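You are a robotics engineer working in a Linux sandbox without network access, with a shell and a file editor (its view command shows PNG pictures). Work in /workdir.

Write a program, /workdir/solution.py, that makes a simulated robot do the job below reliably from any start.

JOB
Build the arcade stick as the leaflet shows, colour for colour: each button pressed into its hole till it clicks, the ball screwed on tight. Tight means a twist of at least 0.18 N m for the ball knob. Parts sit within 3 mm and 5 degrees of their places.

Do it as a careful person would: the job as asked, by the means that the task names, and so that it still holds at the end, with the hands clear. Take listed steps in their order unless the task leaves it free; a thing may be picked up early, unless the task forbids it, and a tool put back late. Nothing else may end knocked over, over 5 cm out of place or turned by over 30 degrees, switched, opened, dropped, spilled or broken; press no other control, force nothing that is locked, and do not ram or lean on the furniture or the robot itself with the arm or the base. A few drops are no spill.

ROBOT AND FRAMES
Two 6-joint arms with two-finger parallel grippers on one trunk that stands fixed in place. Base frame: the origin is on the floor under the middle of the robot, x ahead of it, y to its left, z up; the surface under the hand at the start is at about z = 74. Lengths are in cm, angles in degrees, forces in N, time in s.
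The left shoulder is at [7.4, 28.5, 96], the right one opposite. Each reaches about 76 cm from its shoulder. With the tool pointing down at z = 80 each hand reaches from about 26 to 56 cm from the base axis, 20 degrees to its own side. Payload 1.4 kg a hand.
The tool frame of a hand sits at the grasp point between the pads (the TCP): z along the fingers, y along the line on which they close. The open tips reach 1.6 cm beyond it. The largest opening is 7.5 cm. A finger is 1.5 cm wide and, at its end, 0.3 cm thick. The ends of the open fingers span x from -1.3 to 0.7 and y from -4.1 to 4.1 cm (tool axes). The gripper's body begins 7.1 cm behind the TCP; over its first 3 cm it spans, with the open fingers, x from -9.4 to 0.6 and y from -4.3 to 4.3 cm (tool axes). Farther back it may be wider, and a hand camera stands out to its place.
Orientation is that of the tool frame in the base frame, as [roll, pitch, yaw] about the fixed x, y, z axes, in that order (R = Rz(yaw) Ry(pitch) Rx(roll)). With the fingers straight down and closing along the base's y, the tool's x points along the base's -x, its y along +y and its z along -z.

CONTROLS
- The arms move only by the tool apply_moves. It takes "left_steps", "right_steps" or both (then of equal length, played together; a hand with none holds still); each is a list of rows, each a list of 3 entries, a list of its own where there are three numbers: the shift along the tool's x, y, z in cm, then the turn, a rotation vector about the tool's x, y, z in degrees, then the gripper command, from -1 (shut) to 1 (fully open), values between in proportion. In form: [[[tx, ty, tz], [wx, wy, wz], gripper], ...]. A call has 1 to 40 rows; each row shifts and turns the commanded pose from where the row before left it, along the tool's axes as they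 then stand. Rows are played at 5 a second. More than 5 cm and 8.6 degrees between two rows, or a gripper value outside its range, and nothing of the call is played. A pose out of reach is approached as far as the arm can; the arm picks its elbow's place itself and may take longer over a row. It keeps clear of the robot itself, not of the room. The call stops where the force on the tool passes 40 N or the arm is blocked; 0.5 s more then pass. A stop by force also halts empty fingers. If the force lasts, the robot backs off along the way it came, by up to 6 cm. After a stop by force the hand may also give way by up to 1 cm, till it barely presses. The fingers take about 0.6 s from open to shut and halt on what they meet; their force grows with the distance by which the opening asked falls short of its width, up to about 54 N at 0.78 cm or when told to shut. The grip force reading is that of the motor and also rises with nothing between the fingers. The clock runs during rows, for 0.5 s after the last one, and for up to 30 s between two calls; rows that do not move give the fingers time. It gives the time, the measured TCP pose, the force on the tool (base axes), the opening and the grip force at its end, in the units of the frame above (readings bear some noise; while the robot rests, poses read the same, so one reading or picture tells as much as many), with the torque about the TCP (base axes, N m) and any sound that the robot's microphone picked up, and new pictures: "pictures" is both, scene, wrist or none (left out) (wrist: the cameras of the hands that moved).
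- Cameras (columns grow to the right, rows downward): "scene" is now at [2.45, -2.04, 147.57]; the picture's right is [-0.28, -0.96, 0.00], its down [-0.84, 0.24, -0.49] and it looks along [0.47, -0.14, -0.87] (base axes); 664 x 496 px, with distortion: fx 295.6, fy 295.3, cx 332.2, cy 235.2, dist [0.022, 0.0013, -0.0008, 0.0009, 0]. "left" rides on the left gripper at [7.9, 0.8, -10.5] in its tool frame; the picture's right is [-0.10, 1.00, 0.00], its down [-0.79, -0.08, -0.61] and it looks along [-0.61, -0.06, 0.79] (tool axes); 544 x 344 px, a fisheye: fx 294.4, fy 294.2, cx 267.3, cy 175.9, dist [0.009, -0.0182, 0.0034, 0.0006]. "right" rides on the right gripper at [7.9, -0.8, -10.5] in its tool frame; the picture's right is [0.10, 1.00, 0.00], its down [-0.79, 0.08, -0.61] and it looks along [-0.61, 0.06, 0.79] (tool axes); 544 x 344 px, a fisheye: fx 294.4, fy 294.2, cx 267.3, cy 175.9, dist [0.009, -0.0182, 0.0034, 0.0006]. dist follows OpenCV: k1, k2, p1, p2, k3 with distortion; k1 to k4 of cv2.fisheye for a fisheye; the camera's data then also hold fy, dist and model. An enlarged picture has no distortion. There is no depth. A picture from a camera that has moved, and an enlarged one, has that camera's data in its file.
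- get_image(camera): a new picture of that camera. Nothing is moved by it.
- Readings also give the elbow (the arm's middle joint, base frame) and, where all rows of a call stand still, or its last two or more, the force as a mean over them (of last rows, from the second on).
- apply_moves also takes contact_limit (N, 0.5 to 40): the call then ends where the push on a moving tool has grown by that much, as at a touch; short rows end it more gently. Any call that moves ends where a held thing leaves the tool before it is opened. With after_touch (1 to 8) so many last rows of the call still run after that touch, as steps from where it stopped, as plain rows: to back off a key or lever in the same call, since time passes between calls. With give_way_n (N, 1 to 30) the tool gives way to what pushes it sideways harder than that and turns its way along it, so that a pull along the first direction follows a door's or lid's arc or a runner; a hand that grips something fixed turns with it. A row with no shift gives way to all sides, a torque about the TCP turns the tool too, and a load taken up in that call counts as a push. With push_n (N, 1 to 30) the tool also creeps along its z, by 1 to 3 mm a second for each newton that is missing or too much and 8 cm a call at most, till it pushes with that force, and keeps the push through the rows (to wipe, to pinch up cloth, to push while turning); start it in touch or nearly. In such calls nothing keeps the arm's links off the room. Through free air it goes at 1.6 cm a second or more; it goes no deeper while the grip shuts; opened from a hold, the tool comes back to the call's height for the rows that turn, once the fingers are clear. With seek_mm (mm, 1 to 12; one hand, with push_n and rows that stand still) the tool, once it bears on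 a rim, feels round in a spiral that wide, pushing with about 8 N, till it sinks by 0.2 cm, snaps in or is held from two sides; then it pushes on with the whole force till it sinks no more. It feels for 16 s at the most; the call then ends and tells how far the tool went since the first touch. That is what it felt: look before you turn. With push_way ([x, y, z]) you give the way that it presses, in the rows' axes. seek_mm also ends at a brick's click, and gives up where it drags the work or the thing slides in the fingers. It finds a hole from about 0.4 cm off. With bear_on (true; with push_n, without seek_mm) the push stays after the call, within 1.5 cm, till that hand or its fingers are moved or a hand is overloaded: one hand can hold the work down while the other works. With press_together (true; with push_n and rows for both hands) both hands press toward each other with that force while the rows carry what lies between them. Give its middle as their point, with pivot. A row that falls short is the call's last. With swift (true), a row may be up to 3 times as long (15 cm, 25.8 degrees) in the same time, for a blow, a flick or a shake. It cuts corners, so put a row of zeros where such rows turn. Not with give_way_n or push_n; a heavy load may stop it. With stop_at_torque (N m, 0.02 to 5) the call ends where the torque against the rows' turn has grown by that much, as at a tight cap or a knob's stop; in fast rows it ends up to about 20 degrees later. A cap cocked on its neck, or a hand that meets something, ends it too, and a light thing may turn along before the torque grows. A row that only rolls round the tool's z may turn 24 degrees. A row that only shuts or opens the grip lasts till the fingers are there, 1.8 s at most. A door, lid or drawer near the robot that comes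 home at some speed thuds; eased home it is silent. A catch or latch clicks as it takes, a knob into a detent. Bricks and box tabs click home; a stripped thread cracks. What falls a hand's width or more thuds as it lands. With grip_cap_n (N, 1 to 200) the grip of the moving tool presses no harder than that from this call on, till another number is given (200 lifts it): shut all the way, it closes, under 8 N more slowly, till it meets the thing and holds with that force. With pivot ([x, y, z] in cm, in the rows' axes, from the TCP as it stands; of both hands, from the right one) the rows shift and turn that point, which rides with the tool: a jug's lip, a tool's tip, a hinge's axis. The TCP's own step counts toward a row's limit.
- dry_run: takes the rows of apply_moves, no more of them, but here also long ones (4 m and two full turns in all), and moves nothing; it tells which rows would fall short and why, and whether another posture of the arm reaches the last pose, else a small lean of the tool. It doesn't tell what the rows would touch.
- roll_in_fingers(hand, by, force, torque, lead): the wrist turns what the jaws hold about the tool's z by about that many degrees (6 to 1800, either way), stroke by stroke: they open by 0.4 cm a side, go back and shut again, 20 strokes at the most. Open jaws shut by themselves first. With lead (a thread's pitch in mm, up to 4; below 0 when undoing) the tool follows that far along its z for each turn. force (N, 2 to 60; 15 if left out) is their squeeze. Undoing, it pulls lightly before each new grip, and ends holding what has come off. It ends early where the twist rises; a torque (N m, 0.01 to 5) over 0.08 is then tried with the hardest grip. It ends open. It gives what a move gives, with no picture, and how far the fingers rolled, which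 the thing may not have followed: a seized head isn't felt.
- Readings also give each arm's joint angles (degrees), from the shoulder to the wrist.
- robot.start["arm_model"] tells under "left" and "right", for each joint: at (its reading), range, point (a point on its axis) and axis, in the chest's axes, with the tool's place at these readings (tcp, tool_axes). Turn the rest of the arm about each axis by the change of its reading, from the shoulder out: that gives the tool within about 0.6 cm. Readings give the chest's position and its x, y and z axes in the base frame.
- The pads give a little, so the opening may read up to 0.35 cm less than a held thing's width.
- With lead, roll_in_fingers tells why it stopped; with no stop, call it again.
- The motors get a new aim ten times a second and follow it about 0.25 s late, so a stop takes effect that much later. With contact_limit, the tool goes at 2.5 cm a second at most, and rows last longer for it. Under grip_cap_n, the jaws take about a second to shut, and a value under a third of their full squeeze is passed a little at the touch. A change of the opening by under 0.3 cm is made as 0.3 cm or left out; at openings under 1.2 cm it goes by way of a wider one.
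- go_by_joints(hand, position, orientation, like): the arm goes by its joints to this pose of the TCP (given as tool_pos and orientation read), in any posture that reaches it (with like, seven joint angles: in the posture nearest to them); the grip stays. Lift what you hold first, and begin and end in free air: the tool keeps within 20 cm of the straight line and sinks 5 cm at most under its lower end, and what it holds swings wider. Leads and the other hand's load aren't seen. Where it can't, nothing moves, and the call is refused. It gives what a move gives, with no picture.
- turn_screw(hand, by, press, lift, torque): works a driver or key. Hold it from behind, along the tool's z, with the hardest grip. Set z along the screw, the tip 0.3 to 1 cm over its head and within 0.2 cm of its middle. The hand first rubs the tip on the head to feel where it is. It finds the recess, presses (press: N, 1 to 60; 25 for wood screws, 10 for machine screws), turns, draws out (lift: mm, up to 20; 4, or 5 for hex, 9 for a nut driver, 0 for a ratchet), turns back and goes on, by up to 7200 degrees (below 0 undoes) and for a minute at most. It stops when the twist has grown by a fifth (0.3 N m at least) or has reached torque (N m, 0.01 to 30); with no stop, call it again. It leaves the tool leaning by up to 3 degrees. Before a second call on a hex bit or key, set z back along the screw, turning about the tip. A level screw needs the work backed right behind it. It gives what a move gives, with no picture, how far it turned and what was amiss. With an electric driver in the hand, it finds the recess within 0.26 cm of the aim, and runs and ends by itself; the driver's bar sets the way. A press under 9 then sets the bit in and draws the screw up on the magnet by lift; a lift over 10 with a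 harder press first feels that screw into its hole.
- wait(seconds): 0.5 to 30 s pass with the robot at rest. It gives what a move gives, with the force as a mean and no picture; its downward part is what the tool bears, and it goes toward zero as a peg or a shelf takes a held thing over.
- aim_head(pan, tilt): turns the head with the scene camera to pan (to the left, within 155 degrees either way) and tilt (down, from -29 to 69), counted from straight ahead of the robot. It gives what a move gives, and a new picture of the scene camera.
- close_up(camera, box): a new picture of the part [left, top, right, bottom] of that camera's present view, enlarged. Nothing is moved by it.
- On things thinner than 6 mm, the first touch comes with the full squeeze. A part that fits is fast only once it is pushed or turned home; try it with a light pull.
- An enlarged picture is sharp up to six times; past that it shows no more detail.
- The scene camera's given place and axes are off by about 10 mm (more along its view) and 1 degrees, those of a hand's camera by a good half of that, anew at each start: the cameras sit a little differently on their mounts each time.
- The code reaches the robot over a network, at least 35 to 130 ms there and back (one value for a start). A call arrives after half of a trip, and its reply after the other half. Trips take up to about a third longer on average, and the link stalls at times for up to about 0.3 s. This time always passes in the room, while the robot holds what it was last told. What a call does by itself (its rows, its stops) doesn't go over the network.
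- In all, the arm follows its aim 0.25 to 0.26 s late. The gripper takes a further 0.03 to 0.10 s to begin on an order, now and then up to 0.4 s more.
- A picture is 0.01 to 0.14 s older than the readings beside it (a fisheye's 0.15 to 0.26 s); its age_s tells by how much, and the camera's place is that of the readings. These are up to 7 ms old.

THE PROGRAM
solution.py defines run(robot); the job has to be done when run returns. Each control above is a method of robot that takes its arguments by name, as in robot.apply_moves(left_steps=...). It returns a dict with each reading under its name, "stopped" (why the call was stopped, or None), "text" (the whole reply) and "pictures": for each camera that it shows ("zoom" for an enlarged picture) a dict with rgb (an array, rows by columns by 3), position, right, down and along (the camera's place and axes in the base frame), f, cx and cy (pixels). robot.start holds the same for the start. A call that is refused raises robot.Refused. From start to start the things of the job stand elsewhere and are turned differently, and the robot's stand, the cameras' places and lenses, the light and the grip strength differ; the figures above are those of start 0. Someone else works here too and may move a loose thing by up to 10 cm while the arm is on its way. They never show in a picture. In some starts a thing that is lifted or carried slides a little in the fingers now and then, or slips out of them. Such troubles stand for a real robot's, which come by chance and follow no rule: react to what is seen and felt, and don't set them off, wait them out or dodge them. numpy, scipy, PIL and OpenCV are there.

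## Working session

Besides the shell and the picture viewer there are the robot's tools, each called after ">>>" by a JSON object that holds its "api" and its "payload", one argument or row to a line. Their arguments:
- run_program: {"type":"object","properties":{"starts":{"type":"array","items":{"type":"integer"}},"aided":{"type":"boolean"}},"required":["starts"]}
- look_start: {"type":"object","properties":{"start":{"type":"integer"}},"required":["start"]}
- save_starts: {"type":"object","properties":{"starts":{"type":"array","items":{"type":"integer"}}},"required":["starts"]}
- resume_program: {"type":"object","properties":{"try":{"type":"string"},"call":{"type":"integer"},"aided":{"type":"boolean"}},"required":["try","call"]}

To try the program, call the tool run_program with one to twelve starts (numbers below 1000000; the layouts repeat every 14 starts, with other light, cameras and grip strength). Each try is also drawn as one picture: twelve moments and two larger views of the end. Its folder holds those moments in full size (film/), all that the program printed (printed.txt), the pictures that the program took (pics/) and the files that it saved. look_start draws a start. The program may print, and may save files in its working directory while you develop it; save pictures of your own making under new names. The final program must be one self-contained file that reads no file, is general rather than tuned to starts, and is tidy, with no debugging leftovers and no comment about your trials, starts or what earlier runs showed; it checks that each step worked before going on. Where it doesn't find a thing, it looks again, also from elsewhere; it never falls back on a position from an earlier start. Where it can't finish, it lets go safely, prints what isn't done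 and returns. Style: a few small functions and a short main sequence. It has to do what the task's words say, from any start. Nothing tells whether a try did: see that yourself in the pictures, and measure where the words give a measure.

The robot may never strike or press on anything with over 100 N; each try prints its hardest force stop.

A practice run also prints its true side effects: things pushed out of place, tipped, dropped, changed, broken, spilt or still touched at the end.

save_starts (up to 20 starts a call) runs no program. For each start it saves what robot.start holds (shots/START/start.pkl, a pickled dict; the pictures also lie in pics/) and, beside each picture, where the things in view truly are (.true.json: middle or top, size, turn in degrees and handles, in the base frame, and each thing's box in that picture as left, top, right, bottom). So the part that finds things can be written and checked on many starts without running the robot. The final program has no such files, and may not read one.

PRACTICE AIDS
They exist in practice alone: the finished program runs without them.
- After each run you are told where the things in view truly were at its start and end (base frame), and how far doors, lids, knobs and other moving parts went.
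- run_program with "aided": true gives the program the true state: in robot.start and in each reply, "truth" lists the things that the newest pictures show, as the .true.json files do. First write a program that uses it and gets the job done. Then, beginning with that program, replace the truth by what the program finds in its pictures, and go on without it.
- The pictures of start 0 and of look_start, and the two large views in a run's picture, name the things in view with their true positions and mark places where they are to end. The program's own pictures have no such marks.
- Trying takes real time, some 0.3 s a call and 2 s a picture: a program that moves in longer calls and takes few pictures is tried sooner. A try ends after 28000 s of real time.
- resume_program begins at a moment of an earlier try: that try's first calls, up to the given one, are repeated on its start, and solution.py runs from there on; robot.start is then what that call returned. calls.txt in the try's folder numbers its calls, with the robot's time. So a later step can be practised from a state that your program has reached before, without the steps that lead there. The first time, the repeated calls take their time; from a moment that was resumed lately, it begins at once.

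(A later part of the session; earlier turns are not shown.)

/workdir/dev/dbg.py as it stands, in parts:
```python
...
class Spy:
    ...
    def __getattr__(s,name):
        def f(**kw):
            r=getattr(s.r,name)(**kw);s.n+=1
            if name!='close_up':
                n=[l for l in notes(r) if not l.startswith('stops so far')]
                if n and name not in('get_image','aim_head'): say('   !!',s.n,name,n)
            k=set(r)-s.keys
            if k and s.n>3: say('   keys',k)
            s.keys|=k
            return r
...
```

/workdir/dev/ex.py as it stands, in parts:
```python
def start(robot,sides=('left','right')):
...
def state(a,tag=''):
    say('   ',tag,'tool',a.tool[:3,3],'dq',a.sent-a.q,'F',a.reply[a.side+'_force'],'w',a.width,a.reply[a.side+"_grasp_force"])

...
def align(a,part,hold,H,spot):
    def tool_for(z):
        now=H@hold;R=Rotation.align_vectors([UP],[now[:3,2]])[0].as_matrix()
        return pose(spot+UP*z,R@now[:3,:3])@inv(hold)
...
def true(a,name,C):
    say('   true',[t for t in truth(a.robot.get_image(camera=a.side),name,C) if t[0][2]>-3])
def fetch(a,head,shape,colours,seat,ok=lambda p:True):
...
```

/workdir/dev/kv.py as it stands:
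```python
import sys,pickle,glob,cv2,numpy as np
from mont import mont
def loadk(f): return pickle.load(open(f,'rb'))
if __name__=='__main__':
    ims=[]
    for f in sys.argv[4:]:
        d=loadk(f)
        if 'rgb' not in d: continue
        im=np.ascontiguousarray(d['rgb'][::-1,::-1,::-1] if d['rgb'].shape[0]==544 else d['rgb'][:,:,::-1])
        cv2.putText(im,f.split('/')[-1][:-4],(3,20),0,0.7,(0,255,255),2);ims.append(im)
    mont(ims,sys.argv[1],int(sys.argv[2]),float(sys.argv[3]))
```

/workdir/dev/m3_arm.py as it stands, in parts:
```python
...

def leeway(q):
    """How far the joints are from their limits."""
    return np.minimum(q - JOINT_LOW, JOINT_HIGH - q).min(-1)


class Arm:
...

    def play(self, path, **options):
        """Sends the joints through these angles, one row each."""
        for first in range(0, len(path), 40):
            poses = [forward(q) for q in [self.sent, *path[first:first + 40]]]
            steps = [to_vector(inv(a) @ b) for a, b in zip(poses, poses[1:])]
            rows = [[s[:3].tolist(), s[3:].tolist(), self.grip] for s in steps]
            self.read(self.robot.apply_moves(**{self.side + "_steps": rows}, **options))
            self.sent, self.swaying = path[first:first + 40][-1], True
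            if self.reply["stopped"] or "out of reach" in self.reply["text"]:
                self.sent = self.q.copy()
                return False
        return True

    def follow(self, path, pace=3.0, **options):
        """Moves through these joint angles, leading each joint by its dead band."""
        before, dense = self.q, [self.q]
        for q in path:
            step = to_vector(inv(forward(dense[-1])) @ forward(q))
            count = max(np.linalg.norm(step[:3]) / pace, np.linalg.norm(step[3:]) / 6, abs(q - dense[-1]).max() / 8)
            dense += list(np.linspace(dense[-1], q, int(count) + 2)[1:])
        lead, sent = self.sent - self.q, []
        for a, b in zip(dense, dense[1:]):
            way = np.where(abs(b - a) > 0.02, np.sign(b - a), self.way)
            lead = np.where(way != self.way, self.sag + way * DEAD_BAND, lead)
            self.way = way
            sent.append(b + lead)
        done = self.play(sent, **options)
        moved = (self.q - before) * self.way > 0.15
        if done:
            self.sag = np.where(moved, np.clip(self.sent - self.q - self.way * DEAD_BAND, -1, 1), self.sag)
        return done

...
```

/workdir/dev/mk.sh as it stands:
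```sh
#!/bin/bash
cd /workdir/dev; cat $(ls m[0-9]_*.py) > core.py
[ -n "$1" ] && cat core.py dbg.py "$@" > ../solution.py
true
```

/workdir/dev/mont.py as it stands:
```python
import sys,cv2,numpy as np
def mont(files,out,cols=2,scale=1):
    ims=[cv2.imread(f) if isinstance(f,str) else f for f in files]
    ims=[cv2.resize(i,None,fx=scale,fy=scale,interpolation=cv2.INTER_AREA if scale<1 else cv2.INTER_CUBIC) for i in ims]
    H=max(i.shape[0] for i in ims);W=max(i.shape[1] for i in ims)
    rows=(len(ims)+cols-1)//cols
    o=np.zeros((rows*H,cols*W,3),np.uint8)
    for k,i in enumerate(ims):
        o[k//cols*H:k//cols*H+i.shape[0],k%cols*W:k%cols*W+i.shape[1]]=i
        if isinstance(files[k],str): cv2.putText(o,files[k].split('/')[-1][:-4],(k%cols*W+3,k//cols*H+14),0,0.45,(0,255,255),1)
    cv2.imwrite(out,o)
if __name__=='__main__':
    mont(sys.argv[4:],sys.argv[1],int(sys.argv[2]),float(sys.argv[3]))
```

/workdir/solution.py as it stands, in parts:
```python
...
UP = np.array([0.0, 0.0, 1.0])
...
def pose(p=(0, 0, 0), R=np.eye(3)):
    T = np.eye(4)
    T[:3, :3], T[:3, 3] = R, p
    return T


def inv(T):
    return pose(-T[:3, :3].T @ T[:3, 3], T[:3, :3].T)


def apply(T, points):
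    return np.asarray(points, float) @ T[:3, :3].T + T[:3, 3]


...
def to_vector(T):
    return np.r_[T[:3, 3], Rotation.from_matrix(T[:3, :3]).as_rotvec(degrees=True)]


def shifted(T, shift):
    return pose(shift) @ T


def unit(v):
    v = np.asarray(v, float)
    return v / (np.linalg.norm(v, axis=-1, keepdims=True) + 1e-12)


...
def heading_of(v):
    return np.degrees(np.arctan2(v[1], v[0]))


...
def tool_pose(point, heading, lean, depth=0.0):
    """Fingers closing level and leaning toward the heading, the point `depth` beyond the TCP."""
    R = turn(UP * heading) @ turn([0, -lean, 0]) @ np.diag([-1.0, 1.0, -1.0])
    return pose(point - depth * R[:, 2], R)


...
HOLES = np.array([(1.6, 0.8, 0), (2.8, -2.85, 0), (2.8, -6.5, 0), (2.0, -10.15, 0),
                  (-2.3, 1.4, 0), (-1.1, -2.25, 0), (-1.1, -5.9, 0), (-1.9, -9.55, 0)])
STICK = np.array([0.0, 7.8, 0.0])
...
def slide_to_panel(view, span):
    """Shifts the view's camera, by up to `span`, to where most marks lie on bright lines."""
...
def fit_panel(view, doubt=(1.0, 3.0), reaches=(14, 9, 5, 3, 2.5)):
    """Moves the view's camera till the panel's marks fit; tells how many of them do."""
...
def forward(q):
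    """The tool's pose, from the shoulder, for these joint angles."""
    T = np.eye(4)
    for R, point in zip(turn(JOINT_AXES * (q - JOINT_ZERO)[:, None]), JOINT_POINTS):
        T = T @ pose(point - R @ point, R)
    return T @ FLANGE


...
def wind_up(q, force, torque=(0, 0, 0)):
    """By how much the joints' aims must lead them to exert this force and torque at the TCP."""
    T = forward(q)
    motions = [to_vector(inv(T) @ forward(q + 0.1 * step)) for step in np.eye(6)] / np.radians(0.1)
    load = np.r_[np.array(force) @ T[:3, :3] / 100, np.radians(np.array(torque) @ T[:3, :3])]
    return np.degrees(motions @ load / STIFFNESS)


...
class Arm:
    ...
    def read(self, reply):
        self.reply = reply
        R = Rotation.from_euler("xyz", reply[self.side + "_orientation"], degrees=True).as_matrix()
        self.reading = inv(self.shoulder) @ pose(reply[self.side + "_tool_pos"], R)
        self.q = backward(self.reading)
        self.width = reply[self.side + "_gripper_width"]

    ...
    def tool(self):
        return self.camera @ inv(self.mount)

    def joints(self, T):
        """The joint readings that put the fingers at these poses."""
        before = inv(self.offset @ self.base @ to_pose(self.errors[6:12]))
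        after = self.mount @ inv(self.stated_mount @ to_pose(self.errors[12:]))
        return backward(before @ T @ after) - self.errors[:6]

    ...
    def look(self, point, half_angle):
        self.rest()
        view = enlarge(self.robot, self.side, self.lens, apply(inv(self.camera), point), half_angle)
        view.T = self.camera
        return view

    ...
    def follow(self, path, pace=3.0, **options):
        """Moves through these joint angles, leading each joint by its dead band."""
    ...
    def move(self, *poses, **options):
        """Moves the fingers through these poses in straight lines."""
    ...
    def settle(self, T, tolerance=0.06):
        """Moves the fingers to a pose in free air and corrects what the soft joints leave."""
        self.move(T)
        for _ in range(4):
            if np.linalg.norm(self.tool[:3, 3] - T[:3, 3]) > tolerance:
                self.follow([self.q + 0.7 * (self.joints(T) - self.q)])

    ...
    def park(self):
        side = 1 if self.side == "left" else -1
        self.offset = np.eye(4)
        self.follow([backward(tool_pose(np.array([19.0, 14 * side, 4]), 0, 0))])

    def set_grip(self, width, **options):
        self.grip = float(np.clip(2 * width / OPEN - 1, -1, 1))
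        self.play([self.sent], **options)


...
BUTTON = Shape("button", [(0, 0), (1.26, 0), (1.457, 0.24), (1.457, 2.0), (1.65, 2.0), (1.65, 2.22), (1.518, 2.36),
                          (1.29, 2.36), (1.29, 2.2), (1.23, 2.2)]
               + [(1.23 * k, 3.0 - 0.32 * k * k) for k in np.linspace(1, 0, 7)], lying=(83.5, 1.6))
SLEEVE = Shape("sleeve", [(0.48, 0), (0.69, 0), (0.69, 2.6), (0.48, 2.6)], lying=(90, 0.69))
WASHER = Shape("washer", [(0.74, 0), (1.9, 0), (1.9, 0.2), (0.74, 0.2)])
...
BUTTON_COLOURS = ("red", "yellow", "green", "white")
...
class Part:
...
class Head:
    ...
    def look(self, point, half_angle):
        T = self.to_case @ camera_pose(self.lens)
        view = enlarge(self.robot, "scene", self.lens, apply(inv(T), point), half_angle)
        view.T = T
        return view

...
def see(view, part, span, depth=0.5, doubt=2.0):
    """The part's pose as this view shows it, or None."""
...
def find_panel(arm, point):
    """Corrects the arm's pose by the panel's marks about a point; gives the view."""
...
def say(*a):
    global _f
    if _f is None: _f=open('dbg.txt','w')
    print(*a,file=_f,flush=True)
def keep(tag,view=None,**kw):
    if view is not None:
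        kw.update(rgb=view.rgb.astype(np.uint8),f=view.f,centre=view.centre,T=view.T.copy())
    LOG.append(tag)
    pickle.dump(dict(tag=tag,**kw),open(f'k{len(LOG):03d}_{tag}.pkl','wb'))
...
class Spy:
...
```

```bash
cd /workdir/dev; cat > e11.py <<'EOF'
import traceback
def descend(a,hold,tool_for,spot,z0,z1,step=.15):
    for z in np.arange(z0,z1-.01,-step):
        a.follow([a.joints(tool_for(z))])
        foot=(a.tool@hold)[:3,3]-spot
        say('     z',round(z,2),'foot',foot,'dq',a.sent-a.q,'F',a.reply[a.side+'_force'])
        if foot[2]>z+.3: return False
    return True
def run(robot):
    C=np.array([t for t in robot.start['truth'] if 'case' in t['name']][0]['centre'],float);C[2]=80
    robot=Spy(robot)
    arms,head=start(robot)
    a=arms['right']
    for hole in (7,2):
      try:
        spot=HOLES[hole];part,hold,H=fetch(a,head,BUTTON,BUTTON_COLOURS,spot-UP*.9,lambda p:p[1]>-22 and p[0]<-12);c=part.colour;hold,tool_for=align(a,part,hold,H,spot)
        descend(a,hold,tool_for,spot,.25,-1.0);state(a,'in');a.set_grip(4.1);state(a,'open');a.move(shifted(a.tool,UP*3));a.set_grip(0,grip_cap_n=200)
        v=find_panel(a,spot);T=see(v,Part(BUTTON,c,pose(spot-UP*2)),.3);true(a,'button',C)
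        P=pose(spot+UP*1.0,H[:3,:3])@pose([-.45,0,-1.6])
        a.settle(shifted(P,UP*.2));q=a.joints(P)
        for f in (5,10,15,20,25,30):
            lead=forward(q+wind_up(q,-UP*1.0));way=(inv(forward(q))@lead)[:3,3];say('way',way,forward(q)[:3,:3]@way)
            cos=unit(forward(q)[:3,:3]@way)@-UP
            r=robot.apply_moves(right_steps=[[[0,0,0],[0,0,0],-1]]*10,push_n=float(f*cos),push_way=unit(way).tolist());a.read(r);state(a,f'push{f}');say('     tip',apply(a.tool,[.45,0,1.6])-spot)
            if f==5: say(r['text'])
            if 'click' in r['text']: break
        a.sent=a.q.copy()
        a.move(shifted(P,UP*3));state(a,'up');v=find_panel(a,spot);T=see(v,Part(BUTTON,c,pose(spot-UP*2)),.3);true(a,'button',C)
        a.move(shifted(a.tool,UP*5));a.park()
      except Exception: say(traceback.format_exc());a.park()
    a=arms['left']
    for shape,colour,top,low in ((SLEEVE,'blue',3.5,1.2),(WASHER,'orange',3.5,.9)):
        spot=STICK+UP*top;part,hold,H=fetch(a,head,shape,(colour,),STICK+UP*low,lambda p:p[1]>-10);hold,tool_for=align(a,part,hold,H,spot)
        descend(a,hold,tool_for,spot,.25,low-top,.2)
        keep('in',a.look(STICK+UP*2,16));true(a,shape.name,C)
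        a.set_grip(2*shape.radius+1);state(a,'open');a.move(shifted(a.tool,UP*3));keep('released',a.look(STICK+UP*2,16));true(a,shape.name,C)
        a.move(shifted(a.tool,UP*5));a.park()
EOF
./mk.sh ex.py e11.py; python3 -m py_compile ../solution.py && echo ok
```

```text
ok
```

>>> {"api": "run_program", "payload": {
  "starts": [0],
  "aided": true
}}

```text
start 0: the program crashed; ended at 145 s after 128 calls; force stops 0; side effects: none; picture: runs/013_start0/film.png
truly, at the start (base frame, cm): arcade stick case middle [58.0, -12.0, 79.2], turned -90.0 degrees; shaft sleeve middle [39.8, 0.3, 75.3], turned -46.0 degrees; dust washer middle [51.2, 12.0, 75.8], turned -90.0 degrees; arcade button middle [52.1, -38.9, 76.3], turned -165.0 degrees; arcade button middle [32.5, -2.1, 75.4], turned -154.0 degrees; arcade button middle [35.3, -16.0, 75.4], turned 177.0 degrees; arcade button middle [32.7, -8.4, 75.4], turned -164.0 degrees; arcade button middle [43.4, -42.2, 75.4], turned -12.0 degrees; arcade button middle [32.9, 16.4, 75.4], turned -71.0 degrees; arcade button middle [31.0, 6.2, 75.4], turned 93.0 degrees; arcade button middle [34.7, -37.7, 75.4], turned 161.0 degrees; ball knob middle [35.6, -27.7, 75.7], turned -142.0 degrees; arcade stick work board middle [57.2, -12.0, 74.8], turned -90.0 degrees
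truly, at the end (base frame, cm): arcade stick case middle [58.0, -12.0, 79.2], turned -90.0 degrees; shaft sleeve middle [39.8, 0.3, 75.3], turned -46.0 degrees; dust washer middle [51.2, 12.0, 75.8], turned -90.0 degrees; arcade button middle [52.1, -38.9, 76.3], turned -165.0 degrees; arcade button middle [32.5, -2.1, 75.4], turned -154.0 degrees; arcade button middle [56.1, -21.6, 79.3], turned 162.0 degrees; arcade button middle [32.7, -8.4, 75.4], turned -164.0 degrees; arcade button middle [43.4, -42.2, 75.4], turned -12.0 degrees; arcade button middle [32.9, 16.4, 75.4], turned -71.0 degrees; arcade button middle [31.0, 6.2, 75.4], turned 93.0 degrees; arcade button middle [34.7, -37.7, 75.4], turned 161.0 degrees; ball knob middle [35.6, -27.7, 75.7], turned -142.0 degrees; teal t-shirt middle [60.2, 32.0, 75.1], its own corners (two of the hem, then the upper outer ends) [[44.5, 27.4, 74.9], [44.5, 36.6, 75.0], [54.7, 42.0, 75.0], [54.7, 21.9, 75.0]], the middle of its top edge [41.9, 32.0, 74.2], 28% lying open
Traceback (most recent call last):
  File "solution.py", line 961, in run
    spot=STICK+UP*top;part,hold,H=fetch(a,head,shape,(colour,),STICK+UP*low,lambda p:p[1]>-10);hold,tool_for=align(a,part,hold,H,spot)
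                                  ~~~~~^^^^^^^^^^^^^^^^^^^^^^^^^^^^^^^^^^^^^^^^^^^^^^^^^^^^^^^
  File "solution.py", line 927, in fetch
    part.T=pose(part.T[:3,3]);G,H=plan(a,part,seat,blobs);hold=pick(a,part,G)
                ^^^^
UnboundLocalError: cannot access local variable 'part' where it is not associated with a value
```

```bash
cd /workdir; grep -v '^cal' runs/013_start0/dbg.txt | cut -c1-260
```

```text
   keys {'5.84 times; it has an f, cx and cy of its own'}
   keys {'right_mean force', 'left_mean force'}
   keys {'1.26 times; it has an f, cx and cy of its own'}
   keys {'1.27 times; it has an f, cx and cy of its own'}
   keys {'1.99 times; it has an f, cx and cy of its own'}
   keys {'2.90 times; it has an f, cx and cy of its own'}
   keys {'2.88 times; it has an f, cx and cy of its own'}
tips 0.8529411764705882 [ 0.54 -0.03 -0.06 -0.21  0.56  0.44]
   keys {'1.98 times; it has an f, cx and cy of its own'}
   keys {'2.89 times; it has an f, cx and cy of its own'}
tips 0.9852941176470589 [ 0.19  0.31  0.02  0.1   0.3  -0.38]
   keys {'1.91 times; it has an f, cx and cy of its own'}
   keys {'7.17 times; it has an f, cx and cy of its own'}
lean 16 22.5 7.5 0.3500720024814272 1.0830265638670395
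   keys {'2.68 times; it has an f, cx and cy of its own'}
  see green button 0.82 0.85 [-0.18  0.07 -0.05] [ 0. -0.  1.]
  see green button 0.72 0.77 [ 0.01  0.02 -0.04] [ 0. -0.  1.]
    grip tool [-22.84  -4.08  -3.02] dq [ 0.14 -0.64 -0.24 -0.21 -0.02  0.22] F [0.4, 0.0, 0.3] w 3.19 21.3
  panel 378 [-0.12  0.17 -0.05] [-0.04  0.04 -0.01]
   keys {'4.21 times; it has an f, cx and cy of its own'}
  see green button 0.65 0.66 [-0.08 -0.01  0.04] [ 0.01 -0.    1.  ]
  panel 335 [0.05 0.   0.01] [0.09 0.05 0.09]
     z 0.25 foot [ 0.04 -0.1   0.37] dq [ 0.19 -1.14  0.87 -0.85 -0.02  0.06] F [11.4, 1.6, -0.9]
     z 0.1 foot [0.06 0.07 0.22] dq [ 0.11 -1.07  0.99 -0.86 -0.2   0.18] F [6.0, 1.7, 0.4]
     z -0.05 foot [-0.02 -0.04 -0.26] dq [ 0.05  0.24 -0.03  0.06 -0.09 -0.08] F [3.2, 0.1, 1.6]
     z -0.2 foot [-0.03  0.05 -0.17] dq [ 0.1   0.27 -0.51  0.34 -0.26 -0.06] F [-6.5, -1.2, -1.2]
     z -0.35 foot [ 0.    0.05 -0.14] dq [-0.12  0.26  0.48 -0.54  0.08  0.2 ] F [-4.0, -0.9, -0.6]
     z -0.5 foot [ 0.03 -0.11 -0.23] dq [-0.01  0.27  1.09 -1.18  0.11  0.03] F [2.6, 0.2, 1.4]
     z -0.65 foot [-0.04  0.09 -0.29] dq [ 0.04  0.45  1.57 -1.88  0.16  0.15] F [3.7, 0.6, 4.3]
    in tool [-2.12 -9.48  2.63] dq [ 0.04  0.45  1.57 -1.88  0.16  0.15] F [3.7, 0.6, 4.3] w 3.19 21.3
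    open tool [-2.3  -9.45  2.  ] dq [ 0.    0.61 -0.18 -0.39  0.05  0.21] F [0.5, 0.1, 0.5] w 4.09 0.1
  panel 406 [-0.   -0.14 -0.02] [-0.09 -0.03 -0.14]
  see green button 0.72 0.58 [-0.06 -0.03  0.06] [-0.  0.  1.]
   keys {'taken'}
   true [(array([-1.9, -9.6, -0.7]), 0, 162.0)]
way [0.28 0.   0.33] [-0.19 -0.03 -0.39]
    push5 tool [-2.2  -9.58  2.47] dq [-0.11  4.08 -8.7   6.85  0.28 -0.11] F [4.5, 0.6, 6.0] w 0.0 32.7
     tip [-0.23 -0.02  0.81]
t: 120.4
left_tool_pos: [25.19, 44.11, 100.2]
left_orientation: [179.8, -0.2, -179.6]
left_force: [1.0, 1.1, 0.0]
left_mean force: [0.49, 0.3, -0.32]
left_wrist_torque: [0.04, -0.01, 0.0]
left_gripper_width: 5.98
left_grasp_force: 0.0
left_joint angles: [-30.8, 0.7, 0.0, 98.9, 80.4, 90.3, -30.3]
left_elbow: [8.01, 31.21, 122.39]
right_tool_pos: [56.09, -21.62, 82.05]
right_orientation: [-179.8, 14.8, -169.7]
right_force: [4.5, 0.6, 6.0]
right_mean force: [8.94, 1.56, 3.61]
right_wrist_torque: [-0.05, 0.01, -0.02]
right_gripper_width: 0.0
right_grasp_force: 32.7
right_joint angles: [9.6, 56.5, 0.0, 56.7, 51.9, 90.0, -0.7]
right_elbow: [29.7, -26.0, 110.6]
right joints allow a turn about the tool's z of: [120.0, -120.0]
chest position: [-0.01, 0.02, 96.01]
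chest axes: [[1.0, 0.0, 0.0001], [0.0, 1.0, 0.0], [-0.0001, 0.0, 1.0]]
head pan, tilt: [0.0, 50.0]
way [0.28 0.   0.33] [-0.19 -0.03 -0.39]
    push10 tool [-2.3  -9.57  2.4 ] dq [ -0.17   6.75 -14.18  11.66   0.37  -0.16] F [4.9, 1.7, 10.2] w 0.0 32.4
     tip [-0.27 -0.01  0.74]
way [0.28 0.   0.33] [-0.19 -0.03 -0.39]
    push15 tool [-2.38 -9.62  2.34] dq [ -0.13   9.03 -18.91  16.01   0.33  -0.14] F [2.8, 0.1, 15.0] w 0.0 32.7
     tip [-0.31 -0.04  0.68]
way [0.28 0.   0.33] [-0.19 -0.03 -0.39]
    push20 tool [-2.46 -9.64  2.27] dq [ -0.11  10.97 -23.03  20.     0.31  -0.13] F [-1.3, 0.3, 19.8] w 0.0 32.6
     tip [-0.34 -0.05  0.62]
way [0.28 0.   0.33] [-0.19 -0.03 -0.39]
    push25 tool [-2.52 -9.64  2.22] dq [ -0.11  12.54 -26.41  23.41   0.29  -0.14] F [-4.3, -1.1, 24.0] w 0.0 32.6
     tip [-0.35 -0.05  0.58]
way [0.28 0.   0.33] [-0.19 -0.03 -0.39]
    push30 tool [-2.69 -9.65  1.73] dq [ -0.13  13.37 -29.38  26.55   0.28  -0.16] F [-7.3, -1.6, 29.3] w 0.0 32.7
     tip [-0.49 -0.05  0.1 ]
    up tool [-2.18 -9.62  2.3 ] dq [-0.05 -1.08 -5.49  5.6   0.15  0.03] F [-7.8, -0.5, 14.0] w 0.0 32.5
  panel 387 [0.16 0.14 0.19] [ 0.16 -0.48  0.05]
  see green button 0.65 0.55 [-0.05 -0.02  0.05] [-0.01 -0.    1.  ]
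   true [(array([-1.8, -9.6, -0.7]), 0, 162.0)]
Traceback (most recent call last):
  File "solution.py", line 957, in run
    a.move(shifted(a.tool,UP*5));a.park()
                                 ~~~~~~^^
  File "solution.py", line 433, in park
    self.follow([backward(tool_pose(np.array([19.0, 14 * side, 4]), 0, 0))])
    ~~~~~~~~~~~^^^^^^^^^^^^^^^^^^^^^^^^^^^^^^^^^^^^^^^^^^^^^^^^^^^^^^^^^^^^^
  File "solution.py", line 401, in follow
    done = self.play(sent, **options)
  File "solution.py", line 381, in play
    self.read(self.robot.apply_moves(**{self.side + "_steps": rows}, **options))
              ~~~~~~~~~~~~~~~~~~~~~~^^^^^^^^^^^^^^^^^^^^^^^^^^^^^^^^^^^^^^^^^^^
  File "solution.py", line 868, in f
    r=getattr(s.r,name)(**kw);s.n+=1
Refused: row 1 steps farther than a row can; nothing moved

   keys {'7.14 times; it has an f, cx and cy of its own'}
lean 28 37.5 7.5 0.3944788972350388 1.2210797672781337
Traceback (most recent call last):
  File "solution.py", line 944, in run
    spot=HOLES[hole];part,hold,H=fetch(a,head,BUTTON,BUTTON_COLOURS,spot-UP*.9,lambda p:p[1]>-22 and p[0]<-12);c=part.colour;hold,tool_for=align(a,part,hold,H,spot)
                                 ~~~~~^^^^^^^^^^^^^^^^^^^^^^^^^^^^^^^^^^^^^^^^^^^^^^^^^^^^^^^^^^^^^^^^^^^^^^^^
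  File "solution.py", line 927, in fetch
    part.T=pose(part.T[:3,3]);G,H=plan(a,part,seat,blobs);hold=pick(a,part,G)
                                                               ~~~~^^^^^^^^^^
  File "solution.py", line 898, in pick
    a.set_grip(HOLDS[part.shape][2]);a.follow([a.joints(shifted(G,UP*12))])
                                     ~~~~~~~~^^^^^^^^^^^^^^^^^^^^^^^^^^^^^^
  File "solution.py", line 401, in follow
    done = self.play(sent, **options)
  File "solution.py", line 381, in play
    self.read(self.robot.apply_moves(**{self.side + "_steps": rows}, **options))
              ~~~~~~~~~~~~~~~~~~~~~~^^^^^^^^^^^^^^^^^^^^^^^^^^^^^^^^^^^^^^^^^^^
  File "solution.py", line 868, in f
    r=getattr(s.r,name)(**kw);s.n+=1
Refused: row 1 steps farther than a row can; nothing moved
```

```bash
cd /workdir/dev; python3 - <<'EOF'
s=open('m3_arm.py').read()
old=s[s.index('    def play(self'):s.index('    def follow(self')]
new='''    def play(self, path, pace=4.5, **options):
        """Sends the joints through these angles, in as many rows as it takes."""
        path = subdivided([self.sent, *path], pace)
        for first in range(0, len(path) - 1, 40):
            poses = [forward(q) for q in path[first:first + 41]]
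            steps = [to_vector(inv(a) @ b) for a, b in zip(poses, poses[1:])]
            rows = [[s[:3].tolist(), s[3:].tolist(), self.grip] for s in steps]
            self.read(self.robot.apply_moves(**{self.side + "_steps": rows}, **options))
            self.sent, self.swaying = path[first:first + 41][-1], True
            if self.reply["stopped"] or "out of reach" in self.reply["text"]:
                self.sent = self.q.copy()
                return False
        return True

'''
s=s.replace(old,new)
old=s[s.index('        before, dense = self.q, [self.q]'):s.index('        lead, sent = self.sent - self.q')]
s=s.replace(old,'        before, dense = self.q, subdivided([self.q, *path], pace)\n')
s=s.replace('''def leeway(q):''','''def subdivided(path, pace):
    """A path of joint angles in steps that are short enough for a row."""
    dense = [path[0]]
    for q in path[1:]:
        step = to_vector(inv(forward(dense[-1])) @ forward(q))
        count = max(np.linalg.norm(step[:3]) / pace, np.linalg.norm(step[3:]) / (1.7 * pace), abs(q - dense[-1]).max() / (2.4 * pace))
        dense += list(np.linspace(dense[-1], q, int(count) + 2)[1:])
    return dense


def leeway(q):''')
open('m3_arm.py','w').write(s)
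s=open('dbg.py').read()
s=s.replace("k=set(r)-s.keys","k={x for x in set(r)-s.keys if 'times' not in x}")
open('dbg.py','w').write(s)
s=open('e11.py').read()
s=s.replace("for hole in (7,2):","for hole,col in ((7,'yellow'),(2,'green')):").replace("BUTTON,BUTTON_COLOURS,spot-UP*.9,lambda p:p[1]>-22 and p[0]<-12)","BUTTON,(col,),spot-UP*.9,lambda p:p[0]<-12)")
old=s[s.index("        for f in (5,10"):s.index("        a.move(shifted(P,UP*3));state")]
s=s.replace(old,'''        for f in (2,4,6,8,10,12,14,16,18,20,22,24):
            ok=a.play([q+wind_up(q,-f*UP)]*3);state(a,f'f{f}');say('     tip',apply(a.tool,[.45,0,1.6])-spot)
            if 'click' in a.reply['text'] or not ok: break
        a.play([q],pace=2)
''')
open('e11.py','w').write(s)
EOF
./mk.sh ex.py e11.py; python3 -m py_compile ../solution.py && echo ok
```

```text
ok
```

>>> {"api": "run_program", "payload": {
  "starts": [0],
  "aided": true
}}

```text
start 0: the program crashed; ended at 219 s after 208 calls; force stops 0; side effects: none; picture: runs/014_start0/film.png
truly, at the start (base frame, cm): arcade stick case middle [58.0, -12.0, 79.2], turned -90.0 degrees; shaft sleeve middle [39.8, 0.3, 75.3], turned -46.0 degrees; dust washer middle [51.2, 12.0, 75.8], turned -90.0 degrees; arcade button middle [52.1, -38.9, 76.3], turned -165.0 degrees; arcade button middle [32.5, -2.1, 75.4], turned -154.0 degrees; arcade button middle [35.3, -16.0, 75.4], turned 177.0 degrees; arcade button middle [32.7, -8.4, 75.4], turned -164.0 degrees; arcade button middle [43.4, -42.2, 75.4], turned -12.0 degrees; arcade button middle [32.9, 16.4, 75.4], turned -71.0 degrees; arcade button middle [31.0, 6.2, 75.4], turned 93.0 degrees; arcade button middle [34.7, -37.7, 75.4], turned 161.0 degrees; ball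 knob middle [35.6, -27.7, 75.7], turned -142.0 degrees; arcade stick work board middle [57.2, -12.0, 74.8], turned -90.0 degrees
truly, at the end (base frame, cm): arcade stick case middle [58.0, -12.0, 79.2], turned -90.0 degrees; shaft sleeve middle [39.8, 0.3, 75.3], turned -46.0 degrees; dust washer middle [51.2, 12.0, 75.8], turned -90.0 degrees; arcade button middle [52.1, -38.9, 76.3], turned -165.0 degrees; arcade button middle [32.5, -2.1, 75.4], turned -154.0 degrees; arcade button middle [60.6, -18.6, 80.7], turned 157.0 degrees; arcade button middle [32.7, -8.4, 75.4], turned -164.0 degrees; arcade button middle [43.4, -42.2, 75.4], turned -12.0 degrees; arcade button middle [32.9, 16.4, 75.4], turned -71.0 degrees; arcade button middle [31.0, 6.2, 75.4], turned 93.0 degrees; arcade button middle [56.1, -21.5, 79.3], turned -176.0 degrees; ball knob middle [35.6, -27.7, 75.7], turned -142.0 degrees; teal t-shirt middle [60.2, 32.0, 75.1], its own corners (two of the hem, then the upper outer ends) [[44.5, 27.4, 74.9], [44.5, 36.6, 75.0], [54.7, 42.0, 75.0], [54.7, 21.9, 75.0]], the middle of its top edge [41.9, 32.0, 74.2], 28% lying open
Traceback (most recent call last):
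  File "solution.py", line 965, in run
    spot=STICK+UP*top;part,hold,H=fetch(a,head,shape,(colour,),STICK+UP*low,lambda p:p[1]>-10);hold,tool_for=align(a,part,hold,H,spot)
                                  ~~~~~^^^^^^^^^^^^^^^^^^^^^^^^^^^^^^^^^^^^^^^^^^^^^^^^^^^^^^^
  File "solution.py", line 934, in fetch
    part.T=pose(part.T[:3,3]);G,H=plan(a,part,seat,blobs);hold=pick(a,part,G)
                ^^^^
UnboundLocalError: cannot access local variable 'part' where it is not associated with a value
```

```bash
cd /workdir; grep -v '^cal' runs/014_start0/dbg.txt | cut -c1-200
```

```text
   keys {'right_mean force', 'left_mean force'}
tips 0.8235294117647058 [ 0.52 -0.02 -0.03 -0.15  0.73  0.48]
tips 1.0 [ 0.19  0.31  0.02  0.11  0.35 -0.36]
lean 16 -15.0 7.5 0.3709391439605456 1.0819260935292163
  see yellow button 0.86 0.87 [-0.23 -0.27  0.07] [0.   0.01 1.  ]
  see yellow button 0.83 0.74 [ 0.04  0.03 -0.04] [0.   0.01 1.  ]
    grip tool [-23.53 -25.72  -3.03] dq [-0.1  -0.19  0.01  0.24 -0.05 -0.18] F [1.4, -0.9, 0.6] w 3.2 21.7
  panel 372 [-0.09  0.09 -0.07] [ 0.01  0.06 -0.06]
  see yellow button 0.74 0.8 [-0.01 -0.02  0.01] [0.01 0.01 1.  ]
  panel 343 [0.01 0.14 0.04] [-0.08 -0.08  0.19]
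     z 0.25 foot [0.18 0.07 0.33] dq [ 0.01 -0.3   0.63 -0.27 -0.2   0.19] F [7.0, 2.3, 0.9]
     z 0.1 foot [-0.15  0.04 -0.17] dq [-0.09  0.43 -0.22  0.64 -0.07  0.07] F [8.6, 0.4, 1.5]
     z -0.05 foot [-0.05  0.08  0.06] dq [-0.18  0.13  0.14 -0.2   0.22 -0.26] F [-9.7, -0.8, -1.2]
     z -0.2 foot [-0.05  0.   -0.24] dq [-0.11 -0.28  0.19 -0.28  0.05 -0.41] F [2.9, 1.1, 0.4]
     z -0.35 foot [-0.02  0.06 -0.27] dq [ 0.02  0.41 -0.29 -0.36 -0.37 -0.35] F [-4.1, 0.4, 0.8]
     z -0.5 foot [-0.06  0.01 -0.55] dq [-0.14  0.79 -0.66  0.24 -0.36 -0.14] F [3.4, 1.7, 2.4]
     z -0.65 foot [-0.04  0.02 -0.57] dq [-0.16  1.01 -1.38  0.64 -0.36 -0.39] F [-6.6, -0.2, -0.8]
     z -0.8 foot [ 0.01  0.05 -0.72] dq [-0.18  0.51 -0.19 -0.68 -0.47 -0.32] F [-9.4, -1.5, 0.4]
     z -0.95 foot [-0.03  0.02 -1.17] dq [-0.21 -0.06 -0.26 -0.13 -0.46 -0.14] F [6.2, 1.9, 1.5]
    in tool [-2.16 -9.56  1.78] dq [-0.21 -0.06 -0.26 -0.13 -0.46 -0.14] F [6.2, 1.9, 1.5] w 3.2 21.2
    open tool [-2.13 -9.56  1.81] dq [-0.2  -0.15 -0.03 -0.28 -0.47 -0.14] F [1.4, 0.2, 0.1] w 4.1 0.0
  panel 412 [-0.03 -0.04 -0.05] [ 0.13  0.15 -0.1 ]
  see yellow button 0.67 0.76 [-0.12 -0.06  0.23] [0. 0. 1.]
   keys {'taken'}
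   true [(array([-1.9, -9.6, -0.6]), 0, -176.0)]
    f2 tool [-1.99 -9.61  2.6 ] dq [ 0.05  0.9  -0.13  0.36  0.02 -0.06] F [0.5, -0.1, 2.2] w 0.0 31.2
     tip [-0.08 -0.06  0.94]
    f4 tool [-2.03 -9.59  2.55] dq [0.02 1.56 0.21 0.45 0.02 0.01] F [4.1, 0.4, 4.4] w 0.0 31.3
     tip [-0.13 -0.04  0.89]
    f6 tool [-2.03 -9.57  2.54] dq [-0.    1.93  1.22  0.06  0.03 -0.01] F [6.5, 0.7, 6.7] w 0.0 30.8
     tip [-0.13 -0.02  0.88]
    f8 tool [-2.07 -9.57  2.48] dq [-0.01  2.76  1.22  0.44  0.04 -0.02] F [6.1, 0.7, 9.4] w 0.0 31.8
     tip [-0.17 -0.02  0.82]
    f10 tool [-2.08 -9.55  2.46] dq [-0.03  3.32  1.82  0.37  0.06 -0.04] F [-1.0, 0.0, 8.3] w 0.0 31.3
     tip [-0.18 -0.    0.8 ]
    f12 tool [-2.11 -9.57  2.41] dq [-0.02  4.13  1.88  0.7   0.07 -0.02] F [2.9, 0.1, 12.4] w 0.0 31.5
     tip [-0.21 -0.02  0.75]
   !! 120 apply_moves ['heard: snap']
   keys {'heard'}
    f14 tool [-2.14 -9.63  2.31] dq [ 0.08  4.94  1.83  1.14 -0.02 -0.02] F [2.0, -0.7, 14.6] w 0.0 31.3
     tip [-0.24 -0.08  0.65]
    f16 tool [-2.15 -9.58  2.28] dq [-0.01  5.33  2.77  0.81  0.09 -0.01] F [-5.2, -1.1, 14.8] w 0.0 31.7
     tip [-0.26 -0.03  0.62]
    f18 tool [-2.18 -9.65  2.27] dq [ 0.06  6.33  2.52  1.36  0.1  -0.04] F [-0.3, -0.6, 16.9] w 0.0 31.5
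     tip [-0.29 -0.1   0.61]
    f20 tool [-2.22 -9.68  2.25] dq [ 0.12  7.19  2.56  1.66 -0.    0.02] F [-0.1, 0.5, 19.1] w 0.0 31.6
     tip [-0.33 -0.13  0.59]
    f22 tool [-2.23 -9.6   2.21] dq [-0.01  7.24  4.11  0.84  0.12  0.  ] F [-1.6, -0.6, 20.5] w 0.0 31.7
     tip [-0.35 -0.05  0.54]
    f24 tool [-2.31 -9.63  2.21] dq [0.01 8.26 3.89 1.25 0.12 0.02] F [-0.4, 0.1, 23.0] w 0.0 31.5
     tip [-0.43 -0.08  0.54]
    up tool [-2.06 -9.65  4.77] dq [ 0.06 -1.16 -0.09  0.1  -0.22 -0.18] F [10.1, 2.2, -1.6] w 0.0 31.6
  panel 428 [ 0.02 -0.12 -0.  ] [-0.03 -0.01 -0.12]
  see yellow button 0.74 0.75 [-0.16 -0.03  0.16] [ 0. -0.  1.]
   true [(array([-1.9, -9.5, -0.7]), 0, -176.0)]
lean 28 22.5 7.5 0.41354068763861324 1.220761385328584
  see green button 0.85 0.84 [-0.14  0.1  -0.03] [ 0. -0.  1.]
  see green button 0.76 0.71 [ 0.05 -0.03 -0.01] [-0.   -0.01  1.  ]
    grip tool [-23.22  -4.22  -3.16] dq [-0.02 -0.41  0.19 -0.05  0.02 -0.2 ] F [-1.8, 0.7, 0.5] w 3.19 20.8
  panel 346 [-0.11  0.11 -0.12] [0.06 0.25 0.02]
  see green button 0.66 0.72 [ 0.18  0.02 -0.19] [ 0. -0.  1.]
  panel 335 [0.01 0.01 0.02] [-0.01 -0.07  0.05]
     z 0.25 foot [-0.15  0.01  0.15] dq [ 0.02 -0.69  0.34 -0.62 -0.07 -0.25] F [-1.6, -0.5, -1.2]
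     z 0.1 foot [0.22 0.02 0.19] dq [-0.01 -0.56  0.12  0.03  0.04 -0.21] F [6.4, 0.9, -1.0]
     z -0.05 foot [-0.12 -0.   -0.04] dq [ 0.03  0.48 -0.16  0.34 -0.15 -0.11] F [4.3, 1.0, 1.4]
     z -0.2 foot [0.17 0.01 0.12] dq [-0.05  0.61 -0.27 -0.17  0.13 -0.27] F [5.5, 1.2, -0.4]
    in tool [ 2.36 -6.57  3.21] dq [-0.05  0.61 -0.27 -0.17  0.13 -0.27] F [5.5, 1.2, -0.4] w 3.18 26.2
    open tool [ 2.37 -6.62  3.17] dq [ 0.    0.45 -0.04 -0.35  0.15 -0.32] F [-3.1, 0.3, -0.2] w 4.08 0.1
  panel 349 [-0.06  0.06 -0.06] [-0.07  0.01 -0.01]
  see green button 0.4 0.54 [-0.17 -0.05  0.66] [ 0.01 -0.02  1.  ]
   true [(array([ 2.6, -6.6,  0.7]), 17, 157.0), (array([-1.9, -9.5, -0.7]), 0, -176.0)]
    f2 tool [ 2.18 -6.49  3.78] dq [-0.1   1.71  1.39 -1.52  0.04  0.03] F [-2.2, 0.2, 6.0] w 0.0 33.3
     tip [-0.28  0.05  2.15]
    f4 tool [ 2.14 -6.52  3.74] dq [-0.08  2.49  1.76 -0.85  0.06  0.06] F [2.6, 0.2, 8.9] w 0.0 33.6
     tip [-0.32  0.02  2.11]
    f6 tool [ 2.12 -6.47  3.69] dq [-0.13  3.14  2.38 -0.3   0.08  0.11] F [-2.4, -0.7, 10.4] w 0.0 33.2
     tip [-0.35  0.07  2.07]
    f8 tool [ 2.09 -6.5   3.66] dq [-0.14  3.88  2.84  0.32  0.21  0.11] F [-4.6, -1.1, 10.5] w 0.0 33.8
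     tip [-0.38  0.04  2.03]
    f10 tool [ 2.05 -6.51  3.63] dq [-0.12  4.93  2.66  1.46  0.23 -0.04] F [-4.9, -1.3, 11.8] w 0.0 33.5
     tip [-0.41  0.03  2.01]
    f12 tool [ 2.   -6.52  3.59] dq [-0.12  5.87  2.7   2.4   0.26 -0.04] F [-0.3, 0.0, 15.9] w 0.0 33.6
     tip [-0.46  0.02  1.97]
    f14 tool [ 1.96 -6.53  3.54] dq [-0.11  6.63  3.08  3.08  0.25  0.07] F [-2.1, 0.6, 16.9] w 0.0 33.8
     tip [-0.51  0.01  1.91]
    f16 tool [ 1.94 -6.57  3.51] dq [-0.04  7.21  3.88  3.43  0.2   0.04] F [-4.9, -0.6, 18.4] w 0.0 33.7
     tip [-0.53 -0.03  1.88]
    f18 tool [ 1.91 -6.55  3.5 ] dq [-0.1   8.07  4.14  4.22  0.32  0.09] F [-4.4, -0.7, 20.8] w 0.0 33.4
     tip [-0.56 -0.01  1.87]
    f20 tool [ 1.86 -6.58  3.45] dq [-0.08  8.88  4.45  4.93  0.34  0.12] F [-4.3, -0.9, 22.2] w 0.0 33.5
     tip [-0.61 -0.04  1.82]
    f22 tool [ 1.64 -6.64  3.24] dq [-0.06  9.8   4.25  5.72  0.4   0.04] F [-2.0, -0.1, 24.2] w 0.0 33.3
     tip [-0.84 -0.1   1.61]
    f24 tool [ 1.55 -6.66  2.9 ] dq [-0.06  9.94  5.28  5.88  0.38  0.14] F [-0.5, -0.2, 25.4] w 0.0 34.0
     tip [-0.96 -0.13  1.27]
    up tool [ 2.53 -6.44  5.36] dq [-0.16 -1.12  1.78 -1.27 -0.04 -0.37] F [-6.4, -1.7, -2.0] w 0.0 33.6
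  panel 327 [-0.05  0.02  0.05] [0.1  0.01 0.06]
  see green button 0.54 0.59 [0.2  0.04 0.59] [-0.07 -0.05  1.  ]
   true [(array([ 2.6, -6.6,  0.7]), 17, 157.0), (array([-1.9, -9.5, -0.7]), 0, -176.0)]
```

```bash
cd /workdir; ls runs/014_start0/pics | tail -8; cat dev/sc2.py; cat dev/prof.py
```

```text
211_right.json
211_right.png
234_zoom.json
234_zoom.png
235_right.json
235_right.png
238_zoom.json
238_zoom.png
from core import *
from prof import mkview,loadk,mont
from fitprof import draw
import glob,time,pickle
np.set_printoptions(precision=1,suppress=True,linewidth=200)
W=pickle.load(open('W.pkl','rb'));ims=[];S={}
for r in W:
    d=loadk(r+'/k001_truth.pkl');h=Head.__new__(Head)
    def get(n):
        v=mkview(loadk(r+n));v.T=W[r]@v.T;return v
    h.look=lambda p,a:get('/k002_wide.pkl')
    tr=[(t['name'].split()[-1].replace('knob','ball'),np.array(t['centre'])-d['C'],t.get('tilt')) for t in d['truth'] if t['name'].split()[-1] in('button','sleeve','washer','knob')]
    B=h.survey();out=[]
    for c,p in B:
        n,P,tilt=min(tr,key=lambda t:np.linalg.norm(t[1]-p))
        if np.linalg.norm((P-p)[:2])>1.2: out.append(('false',c,p,round(np.linalg.norm(P-p),1)));continue
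        h.look=lambda p,a:get('/k005_L.pkl' if p[1]>0 else '/k006_R.pkl')
        for sh in SHAPES[c]:
            q=h.inspect(sh,c,p);v,f=h.last;T,share=max(f,key=lambda f:f[1])
            S.setdefault((sh.name,c,sh.name==n),[]).append((share,colour_share(v,sh,T,c)))
            if sh.name==n and (not q or abs(angle(q.T[:3,2],UP)-tilt)>20):
                out.append(('bad',c,n,[(int(angle(T[:3,2],UP)),round(s,2)) for T,s in f]))
                u=v.pixel(P)*2;ims.append(cv2.resize(cv2.getRectSubPix(draw(v,sh,T),(130,130),tuple(u)),None,fx=1.5,fy=1.5))
    print(r[-7:],len(B),*out)
np.set_printoptions(precision=2)
for k,v in S.items():print(k,np.min(v,0),np.max(v,0))
if ims:mont(ims[:24],'/tmp/a.png',8,1)
from core import *
from kv import loadk
from mont import mont
def mkview(d):
    v=View.__new__(View);v.rgb=d['rgb'].astype(np.float32);v.f=d['f'];v.centre=d['centre'];v.T=d['T'].copy();v.size=np.array(v.rgb.shape[1::-1]);return v
def profile(v,P,z0,z1,half,res=0.008):
    side=unit(np.cross(UP,P-v.T[:3,3]))
    s,z=np.meshgrid(np.arange(half,-half,-res),np.arange(z1,z0,-res))
    X=P*[1,1,0]+s[...,None]*side+z[...,None]*UP
    im=np.ascontiguousarray(sample(v.rgb,v.pixel(X))[:,:,::-1].astype(np.uint8))
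    for k in np.arange(np.ceil(z0*2)/2,z1,.5):
        y=int((z1-k)/res);cv2.line(im,(0,y),(im.shape[1],y),(255,0,255),1);cv2.putText(im,f'{k:.1f}',(0,y),0,.5,(0,0,255),1)
    for k in np.arange(-2,2.1,.5):
        x=int((half-k)/res);cv2.line(im,(x,0),(x,im.shape[0]),(255,0,255),1)
    return im
if __name__=='__main__':
    R='../runs/006_start4/'
    w=mkview(loadk(R+'k016_wide.pkl'));v=mkview(loadk(R+'k015_shaft.pkl'));v.T=w.T
    ims=[profile(v,STICK,-.5,4.2,2)]
    v=mkview(loadk(R+'k006_button.pkl'));ims.append(profile(v,np.array([44.8-58,-29.7+7,-3]),-5.8,-1.1,2.2))
    v=mkview(loadk(R+'k009_ball.pkl'));ims.append(profile(v,np.array([56-58,-31+7,-3]),-5.8,-1.1,2.2))
    v=mkview(loadk(R+'k010_washer.pkl'));ims.append(profile(v,np.array([51.2-58,24,-4]),-5.8,-1.1,2.2))
    mont(ims,'/tmp/a.png',2,1)
```

View /workdir/runs/014_start0/pics/238_zoom.png

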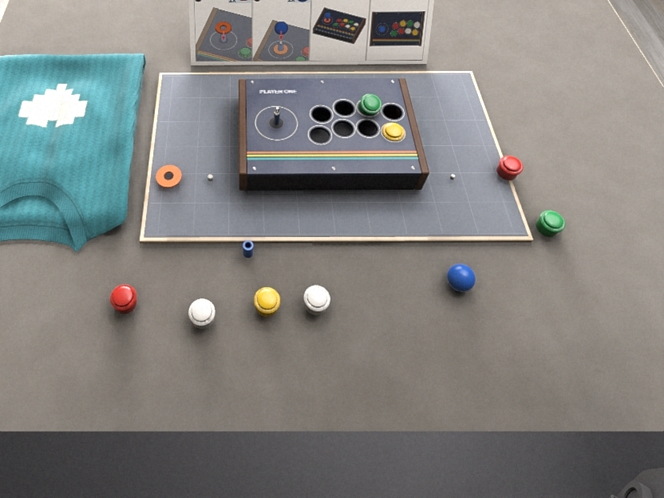

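```bash
cd /workdir/dev; cat > f1.py <<'EOF'
def run(robot):
    robot=Spy(robot)
    arms,head=start(robot,('right',))
    a=arms['right'];out=[]
    for spot,lean in ((HOLES[7],16),(HOLES[0],44)):
        T=tool_pose(spot+UP*5,heading_of(spot-a.base[:3,3]),lean);a.follow([a.joints(shifted(T,UP*4))]);a.move(T)
        say(a.q)
        d=np.array([.06,.08,-.08,.15,.15,.15])
        s0=a.sent.copy()
        seq=list(range(1,13))+list(range(11,-13,-1))+list(range(-11,1))
        for i,k in enumerate(seq):
            a.play([s0+k*d]);q1=a.q.copy();cam=None
            if i%4==3:
                v=a.look(spot,32);b=v.T;slide_to_panel(v,1.2);n=fit_panel(v,(.4,1),(8,5,3,2.5));cam=(b,v.T,n)
            out.append((lean,a.sent.copy(),q1,a.q.copy(),cam,a.tool,a.reply['right_force']))
        a.move(shifted(T,UP*4))
    keep('fr',out=out)
EOF
./mk.sh ex.py f1.py; python3 -m py_compile ../solution.py && echo ok
```

```text
ok
```

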